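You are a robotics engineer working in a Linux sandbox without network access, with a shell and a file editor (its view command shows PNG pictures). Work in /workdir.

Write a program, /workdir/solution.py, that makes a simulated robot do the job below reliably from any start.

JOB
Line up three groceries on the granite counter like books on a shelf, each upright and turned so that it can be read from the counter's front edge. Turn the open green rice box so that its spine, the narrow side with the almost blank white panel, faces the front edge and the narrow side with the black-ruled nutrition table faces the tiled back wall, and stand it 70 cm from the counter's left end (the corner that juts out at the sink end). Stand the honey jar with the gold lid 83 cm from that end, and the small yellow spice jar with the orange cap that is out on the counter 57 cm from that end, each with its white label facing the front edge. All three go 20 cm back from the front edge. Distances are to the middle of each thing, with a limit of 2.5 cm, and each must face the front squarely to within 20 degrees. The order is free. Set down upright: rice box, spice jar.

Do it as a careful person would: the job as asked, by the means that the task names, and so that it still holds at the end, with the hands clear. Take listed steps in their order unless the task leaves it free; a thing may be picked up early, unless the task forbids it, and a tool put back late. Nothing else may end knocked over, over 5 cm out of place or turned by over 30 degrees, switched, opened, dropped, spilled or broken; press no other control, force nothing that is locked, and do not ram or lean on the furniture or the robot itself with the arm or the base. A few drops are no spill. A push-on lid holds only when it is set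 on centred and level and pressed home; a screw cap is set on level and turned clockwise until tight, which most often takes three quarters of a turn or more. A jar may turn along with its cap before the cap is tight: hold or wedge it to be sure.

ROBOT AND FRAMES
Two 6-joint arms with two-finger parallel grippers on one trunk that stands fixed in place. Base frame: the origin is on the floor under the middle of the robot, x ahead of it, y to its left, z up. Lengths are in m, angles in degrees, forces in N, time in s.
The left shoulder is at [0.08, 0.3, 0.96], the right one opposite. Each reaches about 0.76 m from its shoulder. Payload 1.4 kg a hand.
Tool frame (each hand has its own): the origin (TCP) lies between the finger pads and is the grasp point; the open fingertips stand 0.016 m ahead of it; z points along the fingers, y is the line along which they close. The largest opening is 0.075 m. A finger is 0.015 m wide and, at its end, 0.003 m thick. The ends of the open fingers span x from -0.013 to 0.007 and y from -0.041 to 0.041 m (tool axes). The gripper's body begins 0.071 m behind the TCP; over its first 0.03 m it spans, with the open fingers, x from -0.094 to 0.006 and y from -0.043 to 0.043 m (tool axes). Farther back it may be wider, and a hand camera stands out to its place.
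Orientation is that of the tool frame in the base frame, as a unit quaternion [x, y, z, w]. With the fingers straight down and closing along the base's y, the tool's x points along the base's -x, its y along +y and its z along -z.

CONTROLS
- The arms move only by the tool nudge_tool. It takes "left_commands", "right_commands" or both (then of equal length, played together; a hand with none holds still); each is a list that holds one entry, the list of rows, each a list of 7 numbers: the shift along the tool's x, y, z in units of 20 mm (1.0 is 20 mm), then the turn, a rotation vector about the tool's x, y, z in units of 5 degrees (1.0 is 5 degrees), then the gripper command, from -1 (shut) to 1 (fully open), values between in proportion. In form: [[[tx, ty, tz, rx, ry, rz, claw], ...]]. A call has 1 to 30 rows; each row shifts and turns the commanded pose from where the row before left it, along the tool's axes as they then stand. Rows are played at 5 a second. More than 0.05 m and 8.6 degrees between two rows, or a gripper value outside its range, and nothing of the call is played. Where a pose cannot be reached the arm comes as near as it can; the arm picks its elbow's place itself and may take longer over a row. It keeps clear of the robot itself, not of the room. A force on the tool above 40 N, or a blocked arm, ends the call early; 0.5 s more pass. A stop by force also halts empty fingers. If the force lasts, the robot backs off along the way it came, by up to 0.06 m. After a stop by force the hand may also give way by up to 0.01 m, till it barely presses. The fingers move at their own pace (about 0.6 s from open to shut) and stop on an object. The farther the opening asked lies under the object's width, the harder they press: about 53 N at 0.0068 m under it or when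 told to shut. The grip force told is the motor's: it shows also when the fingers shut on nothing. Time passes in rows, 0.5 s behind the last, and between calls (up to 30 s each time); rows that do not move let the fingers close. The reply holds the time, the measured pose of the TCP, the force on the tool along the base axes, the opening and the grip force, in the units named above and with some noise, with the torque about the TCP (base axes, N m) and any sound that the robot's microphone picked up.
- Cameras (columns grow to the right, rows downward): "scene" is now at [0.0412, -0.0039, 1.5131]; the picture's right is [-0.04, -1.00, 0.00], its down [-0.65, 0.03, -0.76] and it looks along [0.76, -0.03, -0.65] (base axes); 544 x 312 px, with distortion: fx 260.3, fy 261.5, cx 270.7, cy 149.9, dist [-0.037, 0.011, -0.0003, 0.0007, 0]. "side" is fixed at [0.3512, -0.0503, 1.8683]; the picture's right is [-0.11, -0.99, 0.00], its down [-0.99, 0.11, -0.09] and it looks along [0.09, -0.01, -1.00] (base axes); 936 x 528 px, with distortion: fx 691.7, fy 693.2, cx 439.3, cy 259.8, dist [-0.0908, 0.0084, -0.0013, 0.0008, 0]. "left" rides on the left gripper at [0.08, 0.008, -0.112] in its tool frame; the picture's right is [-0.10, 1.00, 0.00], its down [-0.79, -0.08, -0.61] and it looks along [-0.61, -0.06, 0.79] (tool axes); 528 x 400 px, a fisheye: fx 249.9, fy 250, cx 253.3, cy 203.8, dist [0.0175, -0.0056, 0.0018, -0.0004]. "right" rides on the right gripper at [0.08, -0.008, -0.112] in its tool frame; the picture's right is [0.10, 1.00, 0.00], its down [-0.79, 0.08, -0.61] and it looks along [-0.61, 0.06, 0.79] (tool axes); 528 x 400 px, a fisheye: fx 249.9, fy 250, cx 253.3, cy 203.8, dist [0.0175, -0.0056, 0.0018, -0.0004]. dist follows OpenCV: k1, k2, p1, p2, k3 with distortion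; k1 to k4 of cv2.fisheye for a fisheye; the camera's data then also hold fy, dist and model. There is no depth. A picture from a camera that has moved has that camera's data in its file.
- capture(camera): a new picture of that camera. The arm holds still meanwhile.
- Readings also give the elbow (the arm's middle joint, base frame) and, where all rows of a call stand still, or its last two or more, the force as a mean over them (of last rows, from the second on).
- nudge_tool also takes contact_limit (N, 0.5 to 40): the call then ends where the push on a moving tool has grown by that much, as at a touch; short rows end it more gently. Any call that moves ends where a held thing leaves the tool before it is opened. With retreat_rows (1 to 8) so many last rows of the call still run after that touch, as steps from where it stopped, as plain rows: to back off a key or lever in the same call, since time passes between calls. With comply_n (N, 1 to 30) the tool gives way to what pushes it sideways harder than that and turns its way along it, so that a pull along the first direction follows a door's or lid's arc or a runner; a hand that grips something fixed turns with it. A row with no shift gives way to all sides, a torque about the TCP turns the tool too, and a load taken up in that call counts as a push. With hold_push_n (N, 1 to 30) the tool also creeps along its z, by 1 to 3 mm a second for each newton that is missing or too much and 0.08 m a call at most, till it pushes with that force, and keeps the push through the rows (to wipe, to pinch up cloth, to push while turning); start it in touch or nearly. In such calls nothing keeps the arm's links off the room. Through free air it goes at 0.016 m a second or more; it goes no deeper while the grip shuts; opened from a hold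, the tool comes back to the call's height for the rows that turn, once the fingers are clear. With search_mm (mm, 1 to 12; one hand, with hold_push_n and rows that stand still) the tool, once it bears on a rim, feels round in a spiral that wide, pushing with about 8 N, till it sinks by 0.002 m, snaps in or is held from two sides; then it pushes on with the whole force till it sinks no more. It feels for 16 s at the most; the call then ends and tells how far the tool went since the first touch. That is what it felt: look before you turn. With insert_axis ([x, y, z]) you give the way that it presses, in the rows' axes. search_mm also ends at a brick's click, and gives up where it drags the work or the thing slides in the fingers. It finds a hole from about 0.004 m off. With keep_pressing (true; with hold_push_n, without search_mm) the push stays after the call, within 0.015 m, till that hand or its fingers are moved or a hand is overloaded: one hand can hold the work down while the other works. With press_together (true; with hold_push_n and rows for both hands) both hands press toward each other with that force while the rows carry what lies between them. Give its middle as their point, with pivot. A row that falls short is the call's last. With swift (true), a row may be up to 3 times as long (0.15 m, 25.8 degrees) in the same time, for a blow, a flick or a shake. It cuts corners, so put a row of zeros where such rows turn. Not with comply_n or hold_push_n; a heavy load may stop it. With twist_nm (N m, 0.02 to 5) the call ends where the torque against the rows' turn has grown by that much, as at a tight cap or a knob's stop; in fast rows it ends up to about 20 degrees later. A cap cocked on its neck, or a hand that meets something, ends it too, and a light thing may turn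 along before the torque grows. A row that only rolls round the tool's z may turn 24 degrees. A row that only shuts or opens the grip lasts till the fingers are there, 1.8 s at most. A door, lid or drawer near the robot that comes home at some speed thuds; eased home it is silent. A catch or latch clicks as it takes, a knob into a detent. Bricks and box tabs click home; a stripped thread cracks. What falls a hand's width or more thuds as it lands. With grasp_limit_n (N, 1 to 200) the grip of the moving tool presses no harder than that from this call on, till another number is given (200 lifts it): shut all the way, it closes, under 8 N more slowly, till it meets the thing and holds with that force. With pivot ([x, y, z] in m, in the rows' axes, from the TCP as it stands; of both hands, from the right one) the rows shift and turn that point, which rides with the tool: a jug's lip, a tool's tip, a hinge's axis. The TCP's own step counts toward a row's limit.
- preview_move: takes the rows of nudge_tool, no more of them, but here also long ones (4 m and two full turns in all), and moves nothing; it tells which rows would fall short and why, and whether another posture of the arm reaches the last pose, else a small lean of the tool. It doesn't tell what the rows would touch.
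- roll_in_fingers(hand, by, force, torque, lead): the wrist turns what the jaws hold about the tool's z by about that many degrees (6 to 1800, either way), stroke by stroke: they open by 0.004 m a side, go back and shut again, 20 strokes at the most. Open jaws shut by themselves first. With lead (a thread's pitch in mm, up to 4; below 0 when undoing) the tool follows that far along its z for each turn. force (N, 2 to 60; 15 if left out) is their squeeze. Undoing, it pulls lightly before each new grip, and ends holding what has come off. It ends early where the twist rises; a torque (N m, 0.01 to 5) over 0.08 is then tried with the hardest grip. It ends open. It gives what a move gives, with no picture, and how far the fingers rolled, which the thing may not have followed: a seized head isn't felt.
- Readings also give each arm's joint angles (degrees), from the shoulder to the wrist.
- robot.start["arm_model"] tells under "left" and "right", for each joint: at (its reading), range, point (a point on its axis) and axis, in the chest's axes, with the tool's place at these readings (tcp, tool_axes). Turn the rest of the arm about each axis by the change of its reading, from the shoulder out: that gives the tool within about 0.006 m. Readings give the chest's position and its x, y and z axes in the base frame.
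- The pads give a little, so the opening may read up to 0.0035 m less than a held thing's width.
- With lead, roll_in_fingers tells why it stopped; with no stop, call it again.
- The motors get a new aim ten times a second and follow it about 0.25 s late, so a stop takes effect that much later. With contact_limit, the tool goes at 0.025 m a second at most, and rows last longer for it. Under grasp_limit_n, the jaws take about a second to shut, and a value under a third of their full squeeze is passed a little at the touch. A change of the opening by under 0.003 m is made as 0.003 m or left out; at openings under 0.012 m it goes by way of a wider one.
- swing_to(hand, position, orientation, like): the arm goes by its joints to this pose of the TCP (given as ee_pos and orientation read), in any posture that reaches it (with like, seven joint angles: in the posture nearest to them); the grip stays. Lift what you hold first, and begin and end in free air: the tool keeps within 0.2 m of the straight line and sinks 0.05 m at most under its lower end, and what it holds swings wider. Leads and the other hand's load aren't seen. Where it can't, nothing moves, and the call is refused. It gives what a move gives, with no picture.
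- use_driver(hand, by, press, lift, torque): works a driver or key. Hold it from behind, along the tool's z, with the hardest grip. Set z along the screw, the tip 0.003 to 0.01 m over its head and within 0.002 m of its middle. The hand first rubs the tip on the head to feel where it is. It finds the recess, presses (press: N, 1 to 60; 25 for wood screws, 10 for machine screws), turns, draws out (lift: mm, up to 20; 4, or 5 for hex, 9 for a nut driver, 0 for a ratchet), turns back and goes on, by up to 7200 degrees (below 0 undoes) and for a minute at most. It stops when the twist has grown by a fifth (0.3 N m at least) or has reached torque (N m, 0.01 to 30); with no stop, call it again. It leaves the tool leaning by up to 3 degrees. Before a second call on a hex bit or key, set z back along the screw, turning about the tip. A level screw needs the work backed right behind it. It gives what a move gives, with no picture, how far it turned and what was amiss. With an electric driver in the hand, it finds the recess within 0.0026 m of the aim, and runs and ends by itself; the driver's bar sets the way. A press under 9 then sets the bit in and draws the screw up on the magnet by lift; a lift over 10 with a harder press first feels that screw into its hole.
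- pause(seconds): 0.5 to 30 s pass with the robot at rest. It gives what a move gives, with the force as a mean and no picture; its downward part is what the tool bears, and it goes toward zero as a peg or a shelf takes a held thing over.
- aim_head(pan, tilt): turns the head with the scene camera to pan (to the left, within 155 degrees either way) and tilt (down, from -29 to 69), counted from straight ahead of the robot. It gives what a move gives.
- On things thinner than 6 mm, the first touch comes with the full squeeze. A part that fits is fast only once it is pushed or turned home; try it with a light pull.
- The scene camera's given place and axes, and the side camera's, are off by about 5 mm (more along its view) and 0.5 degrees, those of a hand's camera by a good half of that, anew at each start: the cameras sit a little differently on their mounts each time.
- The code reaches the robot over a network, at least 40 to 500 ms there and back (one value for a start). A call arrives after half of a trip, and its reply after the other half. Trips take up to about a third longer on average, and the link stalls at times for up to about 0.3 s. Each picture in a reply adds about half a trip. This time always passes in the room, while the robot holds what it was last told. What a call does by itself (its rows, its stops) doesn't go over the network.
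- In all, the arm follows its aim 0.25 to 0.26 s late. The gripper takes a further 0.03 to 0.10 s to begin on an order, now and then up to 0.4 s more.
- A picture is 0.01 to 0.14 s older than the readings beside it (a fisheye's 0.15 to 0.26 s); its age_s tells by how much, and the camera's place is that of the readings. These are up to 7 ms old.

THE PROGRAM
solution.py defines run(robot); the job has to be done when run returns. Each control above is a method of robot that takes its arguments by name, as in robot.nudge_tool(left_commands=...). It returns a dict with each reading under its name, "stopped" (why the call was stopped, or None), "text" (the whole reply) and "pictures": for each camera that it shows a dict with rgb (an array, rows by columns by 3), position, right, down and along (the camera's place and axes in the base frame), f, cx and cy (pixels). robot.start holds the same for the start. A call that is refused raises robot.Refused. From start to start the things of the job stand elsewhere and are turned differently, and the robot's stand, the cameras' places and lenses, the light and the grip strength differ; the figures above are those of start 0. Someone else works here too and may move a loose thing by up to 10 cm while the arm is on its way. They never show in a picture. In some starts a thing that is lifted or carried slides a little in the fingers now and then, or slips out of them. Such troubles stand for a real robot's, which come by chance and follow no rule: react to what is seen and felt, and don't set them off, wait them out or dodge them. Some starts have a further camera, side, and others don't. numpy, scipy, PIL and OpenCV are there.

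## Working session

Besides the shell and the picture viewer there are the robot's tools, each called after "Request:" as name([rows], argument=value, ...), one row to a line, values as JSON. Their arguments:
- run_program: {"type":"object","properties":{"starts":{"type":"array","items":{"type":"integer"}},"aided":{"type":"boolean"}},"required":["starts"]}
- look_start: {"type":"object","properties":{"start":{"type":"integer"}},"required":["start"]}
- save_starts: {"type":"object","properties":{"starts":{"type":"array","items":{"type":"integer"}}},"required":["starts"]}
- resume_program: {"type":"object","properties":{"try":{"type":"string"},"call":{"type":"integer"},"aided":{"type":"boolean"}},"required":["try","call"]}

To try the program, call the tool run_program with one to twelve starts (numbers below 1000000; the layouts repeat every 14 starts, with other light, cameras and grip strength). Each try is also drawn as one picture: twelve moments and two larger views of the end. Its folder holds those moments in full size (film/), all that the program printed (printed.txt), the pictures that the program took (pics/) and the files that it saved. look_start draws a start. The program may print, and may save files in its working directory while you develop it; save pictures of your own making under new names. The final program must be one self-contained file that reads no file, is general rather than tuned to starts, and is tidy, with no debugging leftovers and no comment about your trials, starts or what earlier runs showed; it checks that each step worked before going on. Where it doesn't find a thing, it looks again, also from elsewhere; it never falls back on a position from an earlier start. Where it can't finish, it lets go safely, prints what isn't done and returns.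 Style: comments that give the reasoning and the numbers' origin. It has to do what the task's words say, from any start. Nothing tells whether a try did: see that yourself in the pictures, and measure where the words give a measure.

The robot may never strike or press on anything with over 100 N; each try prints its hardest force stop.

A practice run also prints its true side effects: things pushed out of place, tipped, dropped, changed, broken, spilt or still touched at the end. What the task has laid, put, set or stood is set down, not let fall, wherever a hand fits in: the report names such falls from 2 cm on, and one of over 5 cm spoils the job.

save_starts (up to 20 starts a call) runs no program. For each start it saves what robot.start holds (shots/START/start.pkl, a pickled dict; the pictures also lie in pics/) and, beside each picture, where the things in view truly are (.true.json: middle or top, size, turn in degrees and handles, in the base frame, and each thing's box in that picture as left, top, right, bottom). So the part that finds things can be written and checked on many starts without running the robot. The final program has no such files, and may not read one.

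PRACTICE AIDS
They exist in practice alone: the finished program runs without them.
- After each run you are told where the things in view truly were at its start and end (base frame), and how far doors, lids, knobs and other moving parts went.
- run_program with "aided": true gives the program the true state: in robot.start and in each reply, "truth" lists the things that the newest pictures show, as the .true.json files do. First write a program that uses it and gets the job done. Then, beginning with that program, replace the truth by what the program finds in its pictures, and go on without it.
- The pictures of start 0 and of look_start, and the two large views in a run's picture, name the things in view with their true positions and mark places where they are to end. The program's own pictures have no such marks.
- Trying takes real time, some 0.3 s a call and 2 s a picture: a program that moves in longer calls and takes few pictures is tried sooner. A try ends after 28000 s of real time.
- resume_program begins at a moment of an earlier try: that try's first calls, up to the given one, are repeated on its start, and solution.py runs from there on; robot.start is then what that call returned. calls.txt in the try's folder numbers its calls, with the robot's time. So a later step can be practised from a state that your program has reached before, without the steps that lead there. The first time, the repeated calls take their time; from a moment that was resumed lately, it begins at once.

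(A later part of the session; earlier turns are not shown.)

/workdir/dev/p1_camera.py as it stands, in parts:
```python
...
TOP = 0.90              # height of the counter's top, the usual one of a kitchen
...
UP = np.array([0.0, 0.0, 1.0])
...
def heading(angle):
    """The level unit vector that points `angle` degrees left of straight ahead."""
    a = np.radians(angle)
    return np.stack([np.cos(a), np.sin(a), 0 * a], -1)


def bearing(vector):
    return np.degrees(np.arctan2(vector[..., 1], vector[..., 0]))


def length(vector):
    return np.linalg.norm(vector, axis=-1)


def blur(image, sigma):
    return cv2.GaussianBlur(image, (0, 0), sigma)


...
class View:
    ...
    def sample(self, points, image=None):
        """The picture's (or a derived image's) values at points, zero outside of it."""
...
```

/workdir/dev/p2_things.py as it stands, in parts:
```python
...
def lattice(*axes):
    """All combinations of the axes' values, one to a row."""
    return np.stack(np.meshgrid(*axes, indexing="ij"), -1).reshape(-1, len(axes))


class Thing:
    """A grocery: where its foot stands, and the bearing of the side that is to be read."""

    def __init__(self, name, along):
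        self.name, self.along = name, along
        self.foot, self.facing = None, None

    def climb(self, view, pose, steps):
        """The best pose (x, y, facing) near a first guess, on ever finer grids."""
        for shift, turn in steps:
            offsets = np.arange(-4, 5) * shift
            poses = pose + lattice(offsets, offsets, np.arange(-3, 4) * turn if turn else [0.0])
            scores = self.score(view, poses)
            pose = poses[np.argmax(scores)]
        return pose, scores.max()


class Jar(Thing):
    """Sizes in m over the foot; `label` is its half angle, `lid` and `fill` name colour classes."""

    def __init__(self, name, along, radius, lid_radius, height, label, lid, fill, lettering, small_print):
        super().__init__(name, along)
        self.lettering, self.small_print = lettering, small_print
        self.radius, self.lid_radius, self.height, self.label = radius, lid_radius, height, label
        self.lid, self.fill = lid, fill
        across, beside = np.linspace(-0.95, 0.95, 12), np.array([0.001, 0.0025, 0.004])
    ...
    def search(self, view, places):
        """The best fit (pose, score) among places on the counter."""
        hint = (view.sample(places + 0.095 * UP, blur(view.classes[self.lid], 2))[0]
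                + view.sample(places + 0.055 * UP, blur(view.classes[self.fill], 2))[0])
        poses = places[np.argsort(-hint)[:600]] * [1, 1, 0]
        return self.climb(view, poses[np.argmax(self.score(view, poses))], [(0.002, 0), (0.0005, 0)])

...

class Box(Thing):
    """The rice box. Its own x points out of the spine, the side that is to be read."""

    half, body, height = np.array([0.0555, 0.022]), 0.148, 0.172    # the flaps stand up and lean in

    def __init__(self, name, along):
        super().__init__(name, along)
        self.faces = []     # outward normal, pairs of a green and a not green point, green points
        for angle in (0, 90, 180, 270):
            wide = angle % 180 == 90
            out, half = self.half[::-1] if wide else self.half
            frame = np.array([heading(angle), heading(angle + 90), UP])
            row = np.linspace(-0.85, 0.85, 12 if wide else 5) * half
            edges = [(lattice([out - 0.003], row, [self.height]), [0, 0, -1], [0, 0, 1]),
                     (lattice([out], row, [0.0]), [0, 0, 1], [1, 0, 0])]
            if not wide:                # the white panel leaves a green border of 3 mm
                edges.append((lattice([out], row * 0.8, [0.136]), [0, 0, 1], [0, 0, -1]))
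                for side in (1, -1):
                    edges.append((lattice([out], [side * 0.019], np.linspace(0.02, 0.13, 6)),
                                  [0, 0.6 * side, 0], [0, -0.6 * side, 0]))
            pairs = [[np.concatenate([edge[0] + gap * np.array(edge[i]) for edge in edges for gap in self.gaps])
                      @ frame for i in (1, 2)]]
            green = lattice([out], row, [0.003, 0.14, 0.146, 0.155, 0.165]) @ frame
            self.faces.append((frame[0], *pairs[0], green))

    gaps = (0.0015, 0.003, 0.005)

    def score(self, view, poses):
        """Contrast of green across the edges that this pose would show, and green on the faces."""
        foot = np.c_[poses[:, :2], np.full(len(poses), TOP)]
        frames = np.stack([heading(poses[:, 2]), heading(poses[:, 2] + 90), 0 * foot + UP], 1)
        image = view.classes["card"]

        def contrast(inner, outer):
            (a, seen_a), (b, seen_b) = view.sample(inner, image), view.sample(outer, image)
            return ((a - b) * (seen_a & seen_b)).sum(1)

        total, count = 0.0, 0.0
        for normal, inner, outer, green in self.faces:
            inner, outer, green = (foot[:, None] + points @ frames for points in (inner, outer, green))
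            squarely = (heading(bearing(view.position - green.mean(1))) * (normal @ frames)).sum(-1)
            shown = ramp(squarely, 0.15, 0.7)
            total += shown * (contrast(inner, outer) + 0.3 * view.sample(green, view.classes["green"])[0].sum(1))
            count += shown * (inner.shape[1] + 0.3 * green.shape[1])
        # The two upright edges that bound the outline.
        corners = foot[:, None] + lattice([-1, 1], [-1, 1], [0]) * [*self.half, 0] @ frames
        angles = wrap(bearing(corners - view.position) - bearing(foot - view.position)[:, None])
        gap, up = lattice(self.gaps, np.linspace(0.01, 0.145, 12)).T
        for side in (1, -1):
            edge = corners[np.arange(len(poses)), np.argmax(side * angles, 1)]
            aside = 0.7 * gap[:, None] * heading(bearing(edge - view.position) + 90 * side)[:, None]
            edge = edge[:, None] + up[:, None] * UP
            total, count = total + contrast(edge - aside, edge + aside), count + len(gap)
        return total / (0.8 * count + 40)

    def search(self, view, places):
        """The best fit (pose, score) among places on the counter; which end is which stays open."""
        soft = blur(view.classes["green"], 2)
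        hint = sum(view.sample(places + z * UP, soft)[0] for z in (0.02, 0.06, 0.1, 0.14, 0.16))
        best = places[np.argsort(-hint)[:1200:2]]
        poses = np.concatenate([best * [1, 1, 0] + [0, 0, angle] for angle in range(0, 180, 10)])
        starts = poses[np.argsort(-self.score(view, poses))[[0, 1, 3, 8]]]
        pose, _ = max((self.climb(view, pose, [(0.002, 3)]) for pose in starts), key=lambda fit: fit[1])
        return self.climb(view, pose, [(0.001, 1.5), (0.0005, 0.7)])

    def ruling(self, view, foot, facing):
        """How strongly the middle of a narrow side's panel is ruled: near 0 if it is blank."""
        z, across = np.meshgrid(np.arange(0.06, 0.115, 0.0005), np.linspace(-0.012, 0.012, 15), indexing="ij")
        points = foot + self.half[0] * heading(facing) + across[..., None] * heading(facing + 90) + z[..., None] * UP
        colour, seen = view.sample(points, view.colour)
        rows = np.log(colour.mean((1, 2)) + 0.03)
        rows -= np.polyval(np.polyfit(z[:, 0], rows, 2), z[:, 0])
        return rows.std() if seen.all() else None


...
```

```bash
cd /workdir; python3 - <<'EOF'
s=open('dev/p2_things.py').read()
a=s.index('class Box(Thing):'); b=s.index('    def ruling(')
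s=s[:a]+'''class Box(Thing):
    """The rice box. Its own x points out of the spine, the side that is to be read."""

    half = np.array([0.0555, 0.022])    # half its length and thickness
    height = 0.172                      # with the flaps, which stand up from 0.148 and lean in

    def faces(self):
        """Each upright face: its axes, its distance from the middle, half its width, if it is wide."""
        for angle in (0, 90, 180, 270):
            wide = angle % 180 == 90
            yield np.array([heading(angle), heading(angle + 90), UP]), *self.half[::-1 if wide else 1], wide

    @staticmethod
    def placed(points, poses):
        frames = np.stack([heading(poses[:, 2]), heading(poses[:, 2] + 90), 0 * poses + UP], 1)
        return (poses * [1, 1, 0] + TOP * UP)[:, None] + points @ frames

    def score(self, view, poses):
        """How much green lies where these poses would show it, less what lies where they wouldn't."""
        total = 0.0
        for frame, out, half, wide in self.faces():
            row = np.linspace(-1, 1, 10 if wide else 6) * (half - 0.002)
            marks = [(lattice([out], row, [0.139, 0.146, 0.156, 0.167]), 2.0),      # top and flaps
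                     (lattice([out - 0.003], 0.8 * row, [0.175, 0.181]), -1.0),     # the brown mouth
                     (lattice([out + 0.003, out + 0.008], row, [0.0]), -1.0),       # the granite before it
                     (lattice([out], row[[0, -1]], np.linspace(0.01, 0.13, 8)), 1.5) if wide else
                     (lattice([out], 0.7 * row, np.linspace(0.03, 0.125, 4)), -1.0)]  # the white panel
            toward = heading(bearing(view.position - self.placed(out * frame[:1], poses)[:, 0]))
            shown = np.maximum((toward * heading(poses[:, 2] + bearing(frame[0]))).sum(-1), 0)
            for points, weight in marks:
                green, seen = view.sample(self.placed(points @ frame, poses), view.classes["green"])
                total = total + weight * half * shown * ((green - 0.3) * seen).mean(1)
        return total / 0.16

    def sharpen(self, view, pose, steps):
        """Fits the edges that the view shows, by pairs of points on the card and just off it."""
        eye = Rotation.from_euler("z", -pose[2], degrees=True).apply(view.position - [*pose[:2], TOP])
        gaps = np.array([0.4, 0.8, 1.3]) * max(length(eye) / view.focal[0], 0.002)
        edges = []
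        for frame, out, half, wide in self.faces():
            toward = heading(bearing(eye - out * frame[0]))
            if toward @ frame[0] < 0.1:
                continue
            aside, ups = np.cross(UP, toward), np.linspace(0.02, 0.13, 10)
            if toward @ frame[0] > 0.3:
                row = np.linspace(-0.85, 0.85, 16 if wide else 6) * half
                edges += [(lattice([out - 0.003], row, [self.height]) @ frame, -UP, UP),
                          (lattice([out], row, [0.0]) @ frame, UP, frame[0])]
                if not wide:
                    edges.append((lattice([out], 0.8 * row, [0.136]) @ frame, UP, -UP))
            for side in (1, -1):
                if not wide:            # the white panel leaves a green border of 3 mm
                    edges.append((lattice([out], [side * 0.019], ups) @ frame, side * aside, -side * aside))
                elif heading(bearing(eye - side * half * frame[1])) @ (side * frame[1]) < 0.1:
                    edges.append((lattice([out], [side * half], ups) @ frame, -side * aside, side * aside))
        on, off = (np.concatenate([edge[0] + gap * edge[i] for edge in edges for gap in gaps]) for i in (1, 2))

        def contrast(view, poses):
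            (a, seen_a), (b, seen_b) = (view.sample(self.placed(p, poses), view.classes["card"]) for p in (on, off))
            return ((a - b) * (seen_a & seen_b)).mean(1)

        return climb(contrast, view, pose, steps)

    def search(self, view, places):
        """The best fit (pose, score) among places on the counter; which end is which stays open."""
        soft = blur(view.classes["green"], 2)
        hint = sum(view.sample(places + z * UP, soft)[0] for z in (0.02, 0.06, 0.1, 0.14, 0.16))
        best = places[np.argsort(-hint)[:1200:2]]
        poses = np.concatenate([best * [1, 1, 0] + [0, 0, angle] for angle in range(0, 180, 10)])
        starts = poses[np.argsort(-self.score(view, poses))[[0, 2, 6, 15]]]
        fits = [self.sharpen(view, pose, [(0.002, 3)]) for pose in starts]
        pose, _ = max(fits, key=lambda fit: fit[1] + 0.3 * self.score(view, fit[0][None])[0])
        pose, contrast = self.sharpen(view, pose, [(0.001, 1.5), (0.0005, 0.7)])
        return pose, contrast + 0.5 * self.score(view, pose[None])[0]

'''+s[b:]
a=s.index('    def climb('); b=s.index('class Jar(')
s=s[:a].rstrip()+'\n\n\n'+s[b:]
s=s.replace('''class Thing:''','''def climb(score, view, pose, steps):
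    """The best pose (x, y, facing) near a first guess and its score, on ever finer grids."""
    for shift, turn in steps:
        offsets = np.arange(-4, 5) * shift
        poses = pose + lattice(offsets, offsets, np.arange(-3, 4) * turn if turn else [0.0])
        scores = score(view, poses)
        pose = poses[np.argmax(scores)]
    return pose, scores.max()


class Thing:''').replace("self.climb(view, poses[","climb(self.score, view, poses[")
open('dev/p2_things.py','w').write(s)
EOF
python3 dev/t_find.py 1
```

```text
dev/loc1.pkl 10 left rice box [ 93.7 -16.   39.3   0.4   0.4   0.5]
dev/loc1.pkl 14 right rice box [-6.7 -0.1 -0.8  0.5  0.1  0.6]
dev/loc14.pkl 0 scene rice box [3.7 1.2 6.  0.7 0.3 0.5]
dev/loc14.pkl 10 left rice box [ 95.3   7.4 -47.    0.4   0.4   0.5]
dev/loc18.pkl 10 left rice box [103.    2.1 -48.3   0.4   0.4   0.5]
dev/loc18.pkl 13 right rice box [-7.9  0.8 -0.8  0.5  0.3  0.5]
dev/loc2.pkl 0 scene rice box [ 6.3  0.2 -1.4  0.8  0.3  0.4]
dev/loc2.pkl 4 scene rice box [3.3 2.3 4.5 0.8 0.3 0.5]
dev/loc2.pkl 11 left rice box [ 84.6 -10.9  40.    0.3   0.3   0.5]
dev/loc2.pkl 16 right rice box [10.7  0.1  0.8  0.5  0.3  0.6]
dev/loc20.pkl 10 left rice box [ 97.8 -13.1  43.    0.3   0.4   0.5]
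dev/loc20.pkl 13 right rice box [15.8  2.   1.5  0.5  0.4  0.5]
dev/loc22.pkl 10 left rice box [ 81.9 -13.9  40.    0.3   0.3   0.5]
dev/loc24.pkl 9 left rice box [ 98.1 -14.1  40.    0.4   0.4   0.5]
dev/loc25.pkl 10 left rice box [111.    4.  -50.7   0.4   0.4   0.6]
dev/loc25.pkl 12 right rice box [11.8  2.4  0.8  0.5  0.3  0.6]
dev/loc27.pkl 0 scene rice box [3.8 3.1 5.9 0.8 0.3 0.4]
dev/loc27.pkl 5 scene rice box [3.6 2.7 5.5 0.8 0.3 0.5]
dev/loc27.pkl 10 left rice box [79.  -9.9 40.8  0.4  0.5  0.5]
dev/loc3.pkl 11 left rice box [ 71.9  10.1 -39.5   0.4   0.3   0.5]
('rice box', False) 30 med [-0.17 -0.15  0.    0.53  0.35  0.51] sd [44.33  6.17 24.79  0.14  0.05  0.02] 
      min [ -7.86 -15.99 -50.7    0.28   0.13   0.49] max [110.98  10.07  43.     0.74   0.45   0.57]
('rice box', True) 30 med [-0.25 -0.17  0.5   0.76  0.32  0.44] sd [2.63 1.43 2.2  0.05 0.04 0.02] 
      min [-2.85 -1.74 -2.3   0.66  0.19  0.42] max [6.3  3.08 6.   0.84 0.35 0.51]
('ruling', False) 10 med [0.15] sd [0.03] 
      min [0.11] max [0.19]
('ruling', True) 20 med [0.01] sd [0.05] 
      min [0.] max [0.21]
```

```bash
cd /workdir; ls -la . dev runs 2>/dev/null | head -80; cat dev/k2.py; cat dev/collect_main.py
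```

```text
.:
total 40
drwxr-xr-x  7 agent agent 4096 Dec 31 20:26 .
drwxr-xr-x 22 root  root  4096 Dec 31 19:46 ..
drwxr-xr-x  2 agent agent 4096 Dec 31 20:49 dev
drwxr-xr-x  2 agent agent 4096 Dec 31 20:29 pics
drwxr-xr-x 14 agent agent 4096 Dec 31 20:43 runs
drwxr-xr-x 16 agent agent 4096 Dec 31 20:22 shots
-rw-r--r--  1 agent agent 8663 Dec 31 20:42 solution.py
drwxr-xr-x  3 agent agent 4096 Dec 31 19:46 start0

dev:
total 391580
drwxr-xr-x 2 agent agent     4096 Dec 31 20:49 .
drwxr-xr-x 7 agent agent     4096 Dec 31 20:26 ..
-rw-r--r-- 1 agent agent     4966 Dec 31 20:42 collect_main.py
-rw-r--r-- 1 agent agent      460 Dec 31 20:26 head.py
-rw-r--r-- 1 agent agent     3697 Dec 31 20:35 k2.py
-rw-r--r-- 1 agent agent     1604 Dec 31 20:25 kin.py
-rw-r--r-- 1 agent agent 41346095 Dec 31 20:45 loc1.pkl
-rw-r--r-- 1 agent agent 38820085 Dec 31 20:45 loc14.pkl
-rw-r--r-- 1 agent agent 38822361 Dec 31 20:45 loc18.pkl
-rw-r--r-- 1 agent agent 46419769 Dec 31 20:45 loc2.pkl
-rw-r--r-- 1 agent agent 38820385 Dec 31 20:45 loc20.pkl
-rw-r--r-- 1 agent agent 38821883 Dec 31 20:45 loc22.pkl
-rw-r--r-- 1 agent agent 33745627 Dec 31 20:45 loc24.pkl
-rw-r--r-- 1 agent agent 36283042 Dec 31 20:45 loc25.pkl
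-rw-r--r-- 1 agent agent 41360375 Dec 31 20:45 loc27.pkl
-rw-r--r-- 1 agent agent 46420875 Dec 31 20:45 loc3.pkl
-rw-r--r-- 1 agent agent      637 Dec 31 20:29 mont.py
-rw-r--r-- 1 agent agent      879 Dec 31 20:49 ov.py
-rw-r--r-- 1 agent agent    15258 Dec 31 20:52 p1_camera.py
-rw-r--r-- 1 agent agent    11671 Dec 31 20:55 p2_things.py
-rw-r--r-- 1 agent agent      912 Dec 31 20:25 reach.py
-rw-r--r-- 1 agent agent      709 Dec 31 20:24 summ.py
-rw-r--r-- 1 agent agent     1672 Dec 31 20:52 t.py
-rw-r--r-- 1 agent agent      892 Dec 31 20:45 t_counter.py
-rw-r--r-- 1 agent agent     2039 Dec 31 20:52 t_find.py
-rw-r--r-- 1 agent agent     2068 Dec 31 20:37 v1.py
-rw-r--r-- 1 agent agent     5171 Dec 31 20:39 v2.py

runs:
total 56
drwxr-xr-x 14 agent agent 4096 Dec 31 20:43 .
drwxr-xr-x  7 agent agent 4096 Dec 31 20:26 ..
drwxr-xr-x  4 agent agent 4096 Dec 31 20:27 002_start0
drwxr-xr-x  4 agent agent 4096 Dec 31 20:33 003_start0
drwxr-xr-x  4 agent agent 4096 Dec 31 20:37 004_start1
drwxr-xr-x  4 agent agent 4096 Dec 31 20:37 004_start2
drwxr-xr-x  4 agent agent 4096 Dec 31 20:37 004_start3
drwxr-xr-x  4 agent agent 4096 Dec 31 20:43 005_start14
drwxr-xr-x  4 agent agent 4096 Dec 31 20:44 005_start18
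drwxr-xr-x  4 agent agent 4096 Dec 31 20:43 005_start20
drwxr-xr-x  4 agent agent 4096 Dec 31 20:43 005_start22
drwxr-xr-x  4 agent agent 4096 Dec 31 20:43 005_start24
drwxr-xr-x  4 agent agent 4096 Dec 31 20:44 005_start25
drwxr-xr-x  4 agent agent 4096 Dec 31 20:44 005_start27
import numpy as np
from scipy.spatial.transform import Rotation

def wrap(angle):
    return (angle + 180.0) % 360.0 - 180.0

def tool_axes(azimuth, tilt):
    a, t = np.broadcast_arrays(np.radians(azimuth), np.radians(tilt))
    x = np.stack([-np.cos(a) * np.cos(t), -np.sin(a) * np.cos(t), -np.sin(t)], -1)
    y = np.stack([-np.sin(a), np.cos(a), 0 * a], -1)
    return np.stack([x, y, np.cross(x, y)], -1)

class Kinematics:
    def __init__(self, start, side):
        model = start["arm_model"][side]
        chest = np.array(start["chest axes"], float).T
        point = np.array(model["point"]) @ chest.T + start["chest position"]
        axis = np.array(model["axis"]) @ chest.T
        tcp = chest @ model["tcp"] + start["chest position"]
        axes = chest @ np.array(model["tool_axes"]).T
        wrist = point[6] + axis[6] * ((point[5] - point[6]) @ axis[6])
        upper, fore = point[3] - point[1], point[4] - point[3]
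        self.base = np.array([*point[0][:2], point[1][2]])
        self.offset = np.linalg.norm(point[1] - self.base)
        self.upper, self.fore = np.linalg.norm(upper), np.linalg.norm(fore)
        self.link = np.linalg.norm(wrist - point[4])
        self.bend = np.degrees(np.arccos(upper @ fore / self.upper / self.fore)) - model["at"][3]
        self.wrist = axes.T @ (wrist - tcp)
        self.mirror = np.sign(axis[0][2])
        self.limits = np.array(model["range"], float)[[0, 1, 3, 4, 5, 6]]

    def solve(self, tcp, axes):
        wrist = tcp + axes @ self.wrist
        out = wrist - self.base
        heading = np.arctan2(out[..., 1], out[..., 0])
        radial = np.stack([np.cos(heading), np.sin(heading), 0 * heading], -1)
        across = np.cross([0, 0, 1.0], radial)
        z = axes[..., 2]
        pitch = np.arctan2((z * radial).sum(-1), z[..., 2])
        r = np.hypot(out[..., 0], out[..., 1]) - self.offset - self.link * np.sin(pitch)
        h = out[..., 2] - self.link * np.cos(pitch)
        cosine = (r * r + h * h - self.upper ** 2 - self.fore ** 2) / (2 * self.upper * self.fore)
        elbow = np.arccos(np.clip(cosine, -1, 1))
        shoulder = np.arctan2(r, h) - np.arctan2(self.fore * np.sin(elbow), self.upper + self.fore * np.cos(elbow))
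        roll = np.arctan2((across * axes[..., 0]).sum(-1), (across * axes[..., 1]).sum(-1))
        q = np.degrees(np.stack([self.mirror * heading, shoulder, elbow, pitch - shoulder - elbow,
                                 np.arccos(np.clip(self.mirror*(z * across).sum(-1), -1, 1)), self.mirror*roll], -1))
        q[..., 2] -= self.bend
        q[..., 3] = wrap(q[..., 3] + self.bend)
        slack = np.minimum(q - self.limits[:, 0], self.limits[:, 1] - q).min(-1)
        return q, slack

    def forward(self, q):
        q = np.radians(q)
        heading = self.mirror * q[..., 0]
        radial = np.stack([np.cos(heading), np.sin(heading), 0 * heading], -1)
        across = np.cross([0, 0, 1.0], radial)
        def lean(angle):
            return np.sin(angle)[..., None] * radial + np.cos(angle)[..., None] * [0, 0, 1.0]
        pitch = q[..., 1] + q[..., 2] + q[..., 3]
        elbow = self.base + self.offset * radial + self.upper * lean(q[..., 1])
        knuckle = elbow + self.fore * lean(q[..., 1] + q[..., 2] + np.radians(self.bend))
        wrist = knuckle + self.link * lean(pitch)
        z = np.sin(q[..., 4, None]) * lean(pitch) + self.mirror * np.cos(q[..., 4, None]) * across
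        x0 = lean(pitch + np.pi / 2)
        y0 = np.cross(z, x0)
        roll = self.mirror * q[..., 5, None]
        x = np.cos(roll) * x0 + np.sin(roll) * y0
        axes = np.stack([x, np.cross(z, x), z], -1)
        return wrist - axes @ self.wrist, axes, elbow, knuckle
import pickle
HAND=np.array([[-.003,y,.006,.011] for y in(-.04,.04)]+[[-.005,y,-.015,.014] for y in(-.044,.044)]+[[-.012,y,-.045,.02] for y in(-.045,.045)]+[[x,y,-.088,.022] for x in(-.01,-.044,-.078) for y in(-.035,0,.035)]+[[-.044,0,z,.04] for z in(-.125,-.165)]+[[.08,0,-.112,.022],[.05,0,-.125,.012],[.02,0,-.135,.015]])
def clearance(K,q,things,front):
    p,R,e,k=K.forward(q)
    P=p[:,None]+np.einsum('nij,mj->nmi',R,HAND[:,:3]); r=HAND[:,3]
    P=np.concatenate([P,k[:,None],(k+e)[:,None]/2],1); r=np.r_[r,.045,.045]
    def blk(a,b): return np.hypot(np.maximum(a,0),np.maximum(b,0))+np.minimum(np.maximum(a,b),0)
    d=blk(front-P[...,0],P[...,2]-.9)
    d=np.minimum(d,blk(front+.3-P[...,0],P[...,2]-1.06))
    for t in things:
        c=np.array(t['centre']); o=P[...,:2]-c[:2]
        if 'box' in t['name']:
            a=np.radians(t['yaw']); u=o@[np.cos(a),np.sin(a)]; v=o@[-np.sin(a),np.cos(a)]
            h=blk(abs(u)-.0575,abs(v)-.024); top=1.1
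        else: h=np.linalg.norm(o,axis=-1)-t['size'][0]/2; top=1.003
        d=np.minimum(d,blk(h,P[...,2]-top))
    return (d-r).min(1)
def run(robot):
    np.set_printoptions(precision=4,suppress=True,linewidth=200)
    st={'r':robot.start}; T={}; data=[]
    def note(r):
        st['r']=r
        for t in r.get('truth',[]):
            if t['name'] in T and 'centre' in t and t['name']!='lid' and np.abs(np.array(t['centre'])-T[t['name']]['centre']).max()>.004: print('MOVED',r['time_s'],T[t['name']],t)
            T[t['name']]=t
    note(robot.start)
    front=T['counter front strip']['top'][0]-.13
    K={s:Kinematics(robot.start,s) for s in('left','right')}
    def pose(s): return np.array(st['r'][s+'_ee_pos']),Rotation.from_quat(st['r'][s+'_orientation']).as_matrix()
    cmd={s:pose(s) for s in K}
    def things(): return [T[n] for n in('long grain rice box','honey jar','spice jar')]
    def leg(a,b): return np.linspace(a,b,int(np.abs(a-b).max()/2)+2)
    rng=np.random.default_rng(0)
    def play(s,Q):
        P,Rs,_,_=K[s].forward(Q); rows=[]; p0,R0=cmd[s]
        for i in range(len(Q)):
            if i<len(Q)-1 and np.linalg.norm(P[i+1]-p0)<.04 and np.degrees(Rotation.from_matrix(R0.T@Rs[i+1]).magnitude())<8: continue
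            rows.append([float(x) for x in np.r_[R0.T@(P[i]-p0)/.02,np.degrees(Rotation.from_matrix(R0.T@Rs[i]).as_rotvec())/5,1]]); p0,R0=P[i],Rs[i]
        cmd[s]=(p0,R0)
        for i in range(0,len(rows),30):
            r=robot.nudge_tool(**{s+'_commands':[rows[i:i+30]]}); note(r)
            if r['stopped'] or any('reach' in k for k in r): print('!!',r['stopped'],[r[k] for k in r if 'reach' in k])
    def go(s,p,az,tilt):
        q1,sl=K[s].solve(np.array(p,float),tool_axes(az,tilt))
        if sl<3 or clearance(K[s],q1[None],things(),front)[0]<.012: return False
        q0,_=K[s].solve(*cmd[s]); need=min(.012,clearance(K[s],q0[None],things(),front)[0]-.002)
        sg=1 if s=='left' else -1
        vp=np.c_[rng.uniform(.25,.5,300),sg*rng.uniform(.05,.45,300),rng.uniform(1.02,1.25,300)]
        V,sl=K[s].solve(vp,tool_axes(rng.uniform(-60,60,300),rng.uniform(20,70,300))); V=V[sl>5]
        V=np.r_[[(q0+q1)/2],V[np.argsort(np.abs(V-q0).max(1)+np.abs(V-q1).max(1))]]
        for v in V:
            Q=np.r_[leg(q0,v),leg(v,q1)]
            c=clearance(K[s],Q,things(),front)
            if c.min()>=need: play(s,Q); return True
        print('nopath',s,p,az,tilt); return False
    def snap(cam,tag):
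        if cam!='scene': note(robot.pause(seconds=.5))
        rd=st['r']; r=robot.capture(camera=cam); note(r); st['r']=rd
        data.append(dict(tag=tag,cam=cam,pic=r['pictures'][cam],read={k:v for k,v in rd.items() if k not in('pictures','truth','text')},truth=dict(T)))
    def park(s):
        sg=1 if s=='left' else -1
        go(s,[.10,sg*.7,1.06],sg*84,35)
    for s in K:
        p,R=cmd[s]; q,_=K[s].solve(np.linspace(p,[p[0]-.01,p[1],1.02],10),np.array([R]*10)); play(s,q); park(s)
    for pan,tilt in((0,50),(30,48),(50,45),(-35,50),(15,62),(15,35)):
        robot.aim_head(pan=pan,tilt=tilt); snap('scene',f'map{pan}_{tilt}')
    robot.aim_head(pan=0,tilt=50)
    for s,n in(('left','spice jar'),('right','honey jar')):
        for az,tilt,back in((-60,50,.09),(0,45,.09),(50,50,.09)):
            R=tool_axes(az,tilt); c=np.array(T[n]['centre']); c[2]=.96 if s=='left' else .99
            if go(s,c-back*R[:,2],az,tilt): snap(s,n)
        if s=='left':
            c=np.array(T['long grain rice box']['centre'])
            for az,tilt,back in((-45,50,.16),(-90,62,.11)):
                R=tool_axes(az,tilt); c[2]=1.01
                if go(s,c-back*R[:,2],az,tilt): snap(s,'long grain rice box')
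        else:
            c=np.array(T['long grain rice box']['centre']); c[2]=1.02
            if go(s,c-.16*tool_axes(60,55)[:,2],60,55): snap(s,'long grain rice box')
        park(s)
    snap('scene','end')
    pickle.dump(dict(start={k:v for k,v in robot.start.items() if k!='pictures'},data=data),open('data.pkl','wb'))
```

```bash
cd /workdir; cat dev/p1_camera.py
```

```text
import copy
import itertools

import cv2
import numpy as np
from scipy.optimize import least_squares
from scipy.spatial.transform import Rotation

TOP = 0.90              # height of the counter's top, the usual one of a kitchen
SLAB = 0.025            # thickness of the granite as its front face shows it
CELL = 0.002            # cell of the counter's map, a little finer than a head camera's pixel
UP = np.array([0.0, 0.0, 1.0])


class Trouble(Exception):
    """A step did not work; the message says which."""


def wrap(angle):
    return (angle + 180.0) % 360.0 - 180.0


def heading(angle):
    """The level unit vector that points `angle` degrees left of straight ahead."""
    a = np.radians(angle)
    return np.stack([np.cos(a), np.sin(a), 0 * a], -1)


def bearing(vector):
    return np.degrees(np.arctan2(vector[..., 1], vector[..., 0]))


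def length(vector):
    return np.linalg.norm(vector, axis=-1)


def blur(image, sigma):
    return cv2.GaussianBlur(image, (0, 0), sigma)


# ---------------------------------------------------------------- cameras and the counter

class View:
    """One picture with its camera's model and place."""

    def __init__(self, picture):
        self.rgb = np.asarray(picture["rgb"], np.float32)
        self.position = np.array(picture["position"], float)
        columns = np.array([picture[name] for name in ("right", "down", "along")]).T
        self.axes = Rotation.from_matrix(columns).as_matrix()
        self.focal = np.array([picture["f"], picture.get("fy", picture["f"])])
        self.centre = np.array([picture["cx"], picture["cy"]])
        self.dist = np.r_[picture.get("dist", []), np.zeros(5)]
        self.fisheye = picture.get("model") == "fisheye"

    def moved(self, change):
        """This view with its camera shifted and turned (m, rad) in its own axes."""
        view = copy.copy(self)
        view.position = self.position + self.axes @ change[:3]
        view.axes = self.axes @ Rotation.from_rotvec(change[3:]).as_matrix()
        return view

    def rays(self, points):
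        return (points - self.position) @ self.axes

    def ground(self, rays):
        """Where rays, given in the camera's axes, meet the plane of the counter."""
        way = rays @ self.axes.T
        return self.position + way * ((TOP - self.position[2]) / way[:, 2:])

    def project(self, points):
        """Pixels of points, and whether each lies in the picture (OpenCV's lens models)."""
        p, k = self.rays(points), self.dist
        if self.fisheye:
            r = np.hypot(p[..., 0], p[..., 1]) + 1e-12
            t = np.arctan2(r, p[..., 2])
            t2 = t * t
            xy = p[..., :2] * (t * (1 + t2 * (k[0] + t2 * (k[1] + t2 * (k[2] + t2 * k[3])))) / r)[..., None]
            seen = t < 1.03                     # the image circle ends at 60 degrees
        else:
            x, y = (p[..., i] / np.maximum(p[..., 2], 1e-6) for i in (0, 1))
            r2 = np.minimum(x * x + y * y, 3.0)  # beyond the corners the polynomial folds back
            gain = 1 + r2 * (k[0] + r2 * (k[1] + r2 * k[4]))
            xy = np.stack([x * gain + 2 * k[2] * x * y + k[3] * (r2 + 2 * x * x),
                           y * gain + 2 * k[3] * x * y + k[2] * (r2 + 2 * y * y)], -1)
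            seen = r2 < 3.0
        pixel = xy * self.focal + self.centre
        height, width = self.rgb.shape[:2]
        return pixel, seen & (pixel > 1).all(-1) & (pixel < [width - 2, height - 2]).all(-1)

    def sample(self, points, image=None):
        """The picture's (or a derived image's) values at points, zero outside of it."""
        image = self.rgb if image is None else image
        pixel, seen = self.project(points)
        flat = np.where(seen[..., None], pixel, -9).astype(np.float32).reshape(-1, 2)
        block = np.resize(flat, (len(flat) // 1024 + 1, 1024, 2))     # remap wants a picture's shape
        values = cv2.remap(image, block, None, cv2.INTER_LINEAR).reshape(-1, *image.shape[2:])
        return values[:len(flat)].reshape(seen.shape + image.shape[2:]), seen


def ramp(value, low, high):
    return np.clip((value - low) / (high - low), 0, 1)


def hues(colour):
    """Log ratios red/green and green/blue, which shade does not change."""
    r, g, b = np.moveaxis(np.log(colour + 0.03), -1, 0)
    return r - g, g - b


def colour_classes(colour):
    """How much each pixel looks like a part of the groceries (0 to 1).

    Relative to the granite the hues are: orange cap (0.6, 0.9), turmeric (0.3, 0.9), gold
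    (0.2, 0.7), honey (0.6, 0.2), green card (-0.6, 0.4), and the wooden board behind them
    (0.1, 0.2). Each ramp crosses a half about where a blurred edge does.
    """
    red, yellow = hues(colour)
    green = ramp(red, -0.06, -0.36) * ramp(yellow, -0.05, 0.1)
    return {"cap": ramp(red, 0.15, 0.45) * ramp(yellow, 0.1, 0.4) * ramp(red - 0.38 * yellow, 0.0, 0.12),
            "spice": ramp(yellow, 0.15, 0.6) * ramp(red, 0.08, 0.24),
            "gold": ramp(yellow, 0.15, 0.5) * ramp(yellow - 1.6 * red, -0.02, 0.15) * ramp(red, -0.25, -0.1),
            "honey": ramp(red, 0.12, 0.45) * ramp(red - 0.8 * yellow, 0.0, 0.15),
            "green": green,
            # Shade and sheen hide the card's hue at its foot and rims, but it stays dark in red.
            "card": 0.4 * green + 0.6 * ramp(colour[..., 0], 1.0, 0.3)}


def log_grey(view, points):
    rgb, seen = view.sample(points)
    return np.log(rgb.mean(-1) + 15), seen      # the 15 keeps the grain of dark pixels small


def speckle(view, points):
    """The granite's grain (4 to 16 mm) as seen from above, freed of brightness and contrast."""
    grey, seen = log_grey(view, points)
    weight = seen.astype(np.float32)

    def soft(image, sigma):
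        return blur(image * weight, sigma) / (blur(weight, sigma) + 1e-6)

    grain = soft(grey, 0.9) - soft(grey, 4)
    return grain / np.sqrt(soft(grain * grain, 8) + 0.02 ** 2) * weight, seen


def match_patches(first, second, usable, points, reach, stride, least):
    """Finds 4 cm patches of one speckle image in another; gives their places in both."""
    half, found = 10, []
    first, second = (np.pad(image, half + reach) for image in (first, second))
    inner = cv2.blur(usable.astype(np.float32), (2 * half + 1,) * 2) > 0.8
    for i, j in np.argwhere(inner[::stride, ::stride]) * stride:
        patch = first[i + reach:i + reach + 2 * half + 1, j + reach:j + reach + 2 * half + 1]
        window = second[i:i + 2 * (half + reach) + 1, j:j + 2 * (half + reach) + 1]
        fit = cv2.matchTemplate(window, patch, cv2.TM_CCOEFF_NORMED)
        _, best, _, (v, u) = cv2.minMaxLoc(fit)
        if best > least and 0 < min(u, v) and max(u, v) < 2 * reach:
            before, after = fit[[u - 1, u], [v, v - 1]], fit[[u + 1, u], [v, v + 1]]
            du, dv = 0.5 * (before - after) / (before - 2 * best + after - 1e-9) + [u - reach, v - reach]
            found.append([points[i, j], points[i, j] + du * (points[1, 0] - points[0, 0])
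                          + dv * (points[0, 1] - points[0, 0])])
    return np.array(found).reshape(-1, 2, 3).transpose(1, 0, 2)


def grain_onset(views, points, before, after):
    """The row of a grid at which smooth paint gives way to granite, or None.

    The grid's rows run along the edge that is sought. Along such a row the granite
    flickers and a cupboard's front does not; the median ignores handles and joints.
    `before` and `after` are the numbers of rows that are compared.
    """
    total, count = 0.0, 0
    for view in views:
        grey, seen = log_grey(view, points)
        flicker = np.median(np.abs(grey[:, 4:] - grey[:, :-4]), axis=1)
        total, count = total + flicker * seen.all(1), count + seen.all(1)
    level = total / np.maximum(count, 1)
    rows = [i for i in range(before, len(level) - after) if count[i - before:i + after].all()]
    if not rows:
        return None
    log = np.log(level + 0.005)
    row = max(rows, key=lambda i: log[i:i + after].mean() - log[i - before:i].mean())
    low, high = np.median(level[row - 10:row - 2]), np.median(level[row + 2:row + 10])
    if high < 2 * low:
        return None
    # The blurred step lies where an ideal one would give the same sum.
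    return row + 3.5 - np.clip((level[row - 4:row + 4] - low) / (high - low), 0, 1).sum()


class Counter:
    """The counter's frame and a map of its granite, made from the head's views.

    The head camera's stated place is off by enough to misplace the corner by 3 cm. The
    error sits in its mount, so it is the same in every view, and only the right
    correction makes the granite of all views coincide.
    """

    def __init__(self, views):
        self.corner, self.back = np.array([0.0, 0.0, TOP]), 0.0
        self.mount = np.zeros(6)
        self.find_edges(views)
        self.calibrate(views)
        views = [view.moved(self.mount) for view in views]
        self.find_edges(views)
        self.points, self.bare = self.strip()
        grains = [speckle(view, self.points) for view in views]
        count = sum(seen.astype(np.float32) for _, seen in grains)
        self.grain = (sum(grain for grain, _ in grains) / np.maximum(count, 1)).astype(np.float32)
        self.bare &= count > 0

    def place(self, along, depth):
        """The point of the top that lies so far from the left end and from the front edge."""
        return (self.corner + np.multiply.outer(along, heading(self.back - 90))
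                + np.multiply.outer(depth, heading(self.back)))

    def measure(self, points):
        offset = points - self.corner
        return offset @ heading(self.back - 90), offset @ heading(self.back)

    def strip(self):
        """A grid over the front of the counter, and its part that holds no board or stove."""
        along, depth = np.meshgrid(np.arange(-0.04, 1.5, CELL), np.arange(-0.04, 0.34, CELL))
        return self.place(along, depth), (along > 0.01) & (depth > 0.005) & (depth < 0.29)

    def find_edges(self, views):
        # The head sees the slab's front face too, so the granite ends at that face's lower edge.
        xs, marks = np.arange(0.08, 0.85, CELL), []
        for y in np.arange(-0.55, 0.56, 0.05):
            x, across = np.meshgrid(xs, y + np.arange(-0.06, 0.06, CELL), indexing="ij")
            row = grain_onset(views, np.stack([x, across, 0 * x + TOP - SLAB], -1), 25, 40)
            if row is not None:
                marks.append([y, xs[0] + row * CELL])
        y, x = np.array(marks).reshape(-1, 2).T
        lines = [np.polyfit(y[list(pair)], x[list(pair)], 1) for pair in itertools.combinations(range(len(y)), 2)]
        on_line = max((np.abs(np.polyval(line, y) - x) < 0.004 for line in lines), key=np.sum, default=y < -9)
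        if on_line.sum() < 8:
            raise Trouble("the counter's front edge was not found")
        slope, ahead = np.polyfit(y[on_line], x[on_line], 1)
        self.corner, self.back = np.array([ahead, 0.0, TOP]), -np.degrees(np.arctan(slope))
        # The corner juts out 14 cm before the sink's counter; left of it there is no granite.
        alongs = np.arange(-1.2, 0.0, CELL)
        along, depth = np.meshgrid(alongs, np.arange(0.01, 0.125, CELL), indexing="ij")
        row = grain_onset(views, self.place(along, depth), 30, 100)
        if row is None:
            raise Trouble("the counter's left end was not found")
        self.corner = self.place(alongs[0] + row * CELL, 0.0)

    def calibrate(self, views):
        points, bare = self.strip()
        for reach in (14, 3):
            now = [view.moved(self.mount) for view in views]
            grains = [speckle(view, points) for view in now]
            pairs = []
            for i, j in itertools.combinations(range(len(now)), 2):
                usable = bare & grains[i][1] & grains[j][1]
                a, b = match_patches(grains[i][0], grains[j][0], usable, points, reach, 16, 0.7)
                pairs.append((i, now[i].rays(a), j, now[j].rays(b)))

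            def misfit(mount):
                # Weighed by a patch's accuracy (0.5 mm) and the mount's stated errors.
                trial = [view.moved(mount) for view in views]
                gaps = [(trial[i].ground(a) - trial[j].ground(b))[:, :2].ravel() for i, a, j, b in pairs]
                return np.r_[np.concatenate(gaps) / 0.0005, mount[:3] / 0.005, mount[3:] / np.radians(0.5)]

            fit = least_squares(misfit, self.mount, loss="cauchy", x_scale=0.01)
            self.mount = fit.x
        if (np.abs(fit.fun) < 2).sum() < 400:
            raise Trouble("the head's views of the counter do not fit together")

    def balance(self, view):
        """Adds the view's colours relative to the granite's, which is free of light and cast."""
        points = self.points[self.bare][::7]
        rgb, seen = view.sample(points, blur(view.rgb, 3))
        distance = np.where(seen, length(points - view.position), np.inf)
        near = seen & (distance < distance.min() + 0.25)
        granite = np.median(rgb[near], 0) if near.sum() > 30 else view.rgb.mean((0, 1))
        view.colour = (view.rgb / granite).astype(np.float32)
        view.classes = colour_classes(view.colour)
        return view

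    def locate(self, view):
        """A hand camera's view, moved to where its granite fits the map; None if it doesn't."""
        ahead = view.position + 0.17 * heading(bearing(view.axes[:, 2]))
        column = int((self.measure(ahead)[0] + 0.04) / CELL)
        near = np.s_[:, max(0, column - 130):max(2, column + 130)]
        points, grain, bare = self.points[near], self.grain[near], self.bare[near]
        change, chance = np.zeros(6), np.random.default_rng(0)
        for reach in (22, 8, 3):                # 6 degrees move the granite by some 4 cm
            now = view.moved(change)
            own, seen = speckle(now, points)
            steep = now.position[2] - TOP > 0.22 * length(points - now.position)
            a, b = match_patches(own, grain, seen & steep & bare, points, reach, 6, 0.45)
            if len(a) < 15:
                return None
            agree = np.ones(len(a), bool)
            if reach > 10:                      # a wide search has many false matches: RANSAC
                source, agree = np.c_[a[:, :2], np.ones(len(a))], ~agree
                for _ in range(500):
                    three = chance.choice(len(a), 3, replace=False)
                    warp = np.linalg.lstsq(source[three], b[three, :2], rcond=None)[0]
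                    close = length(source @ warp - b[:, :2]) < 0.003
                    if np.abs(warp[:2] - np.eye(2)).max() < 0.35 and close.sum() > agree.sum():
                        agree = close
            rays, targets = now.rays(a[agree]), b[agree]

            def misfit(c):
                gaps = (view.moved(c).ground(rays) - targets)[:, :2]
                return np.r_[gaps.ravel() / 0.001, c[:3] / 0.01, c[3:] / np.radians(3.5)]

            fit = least_squares(misfit, change, x_scale=0.01, loss="cauchy" if reach < 10 else "soft_l1")
            change = fit.x
        self.inl = int((length(fit.fun[:-6].reshape(-1, 2)) < 1.5).sum())
        fitting = (length(fit.fun[:-6].reshape(-1, 2)) < 1.5).sum()
        return view.moved(change) if fitting >= max(25, 0.5 * len(a)) else None
```

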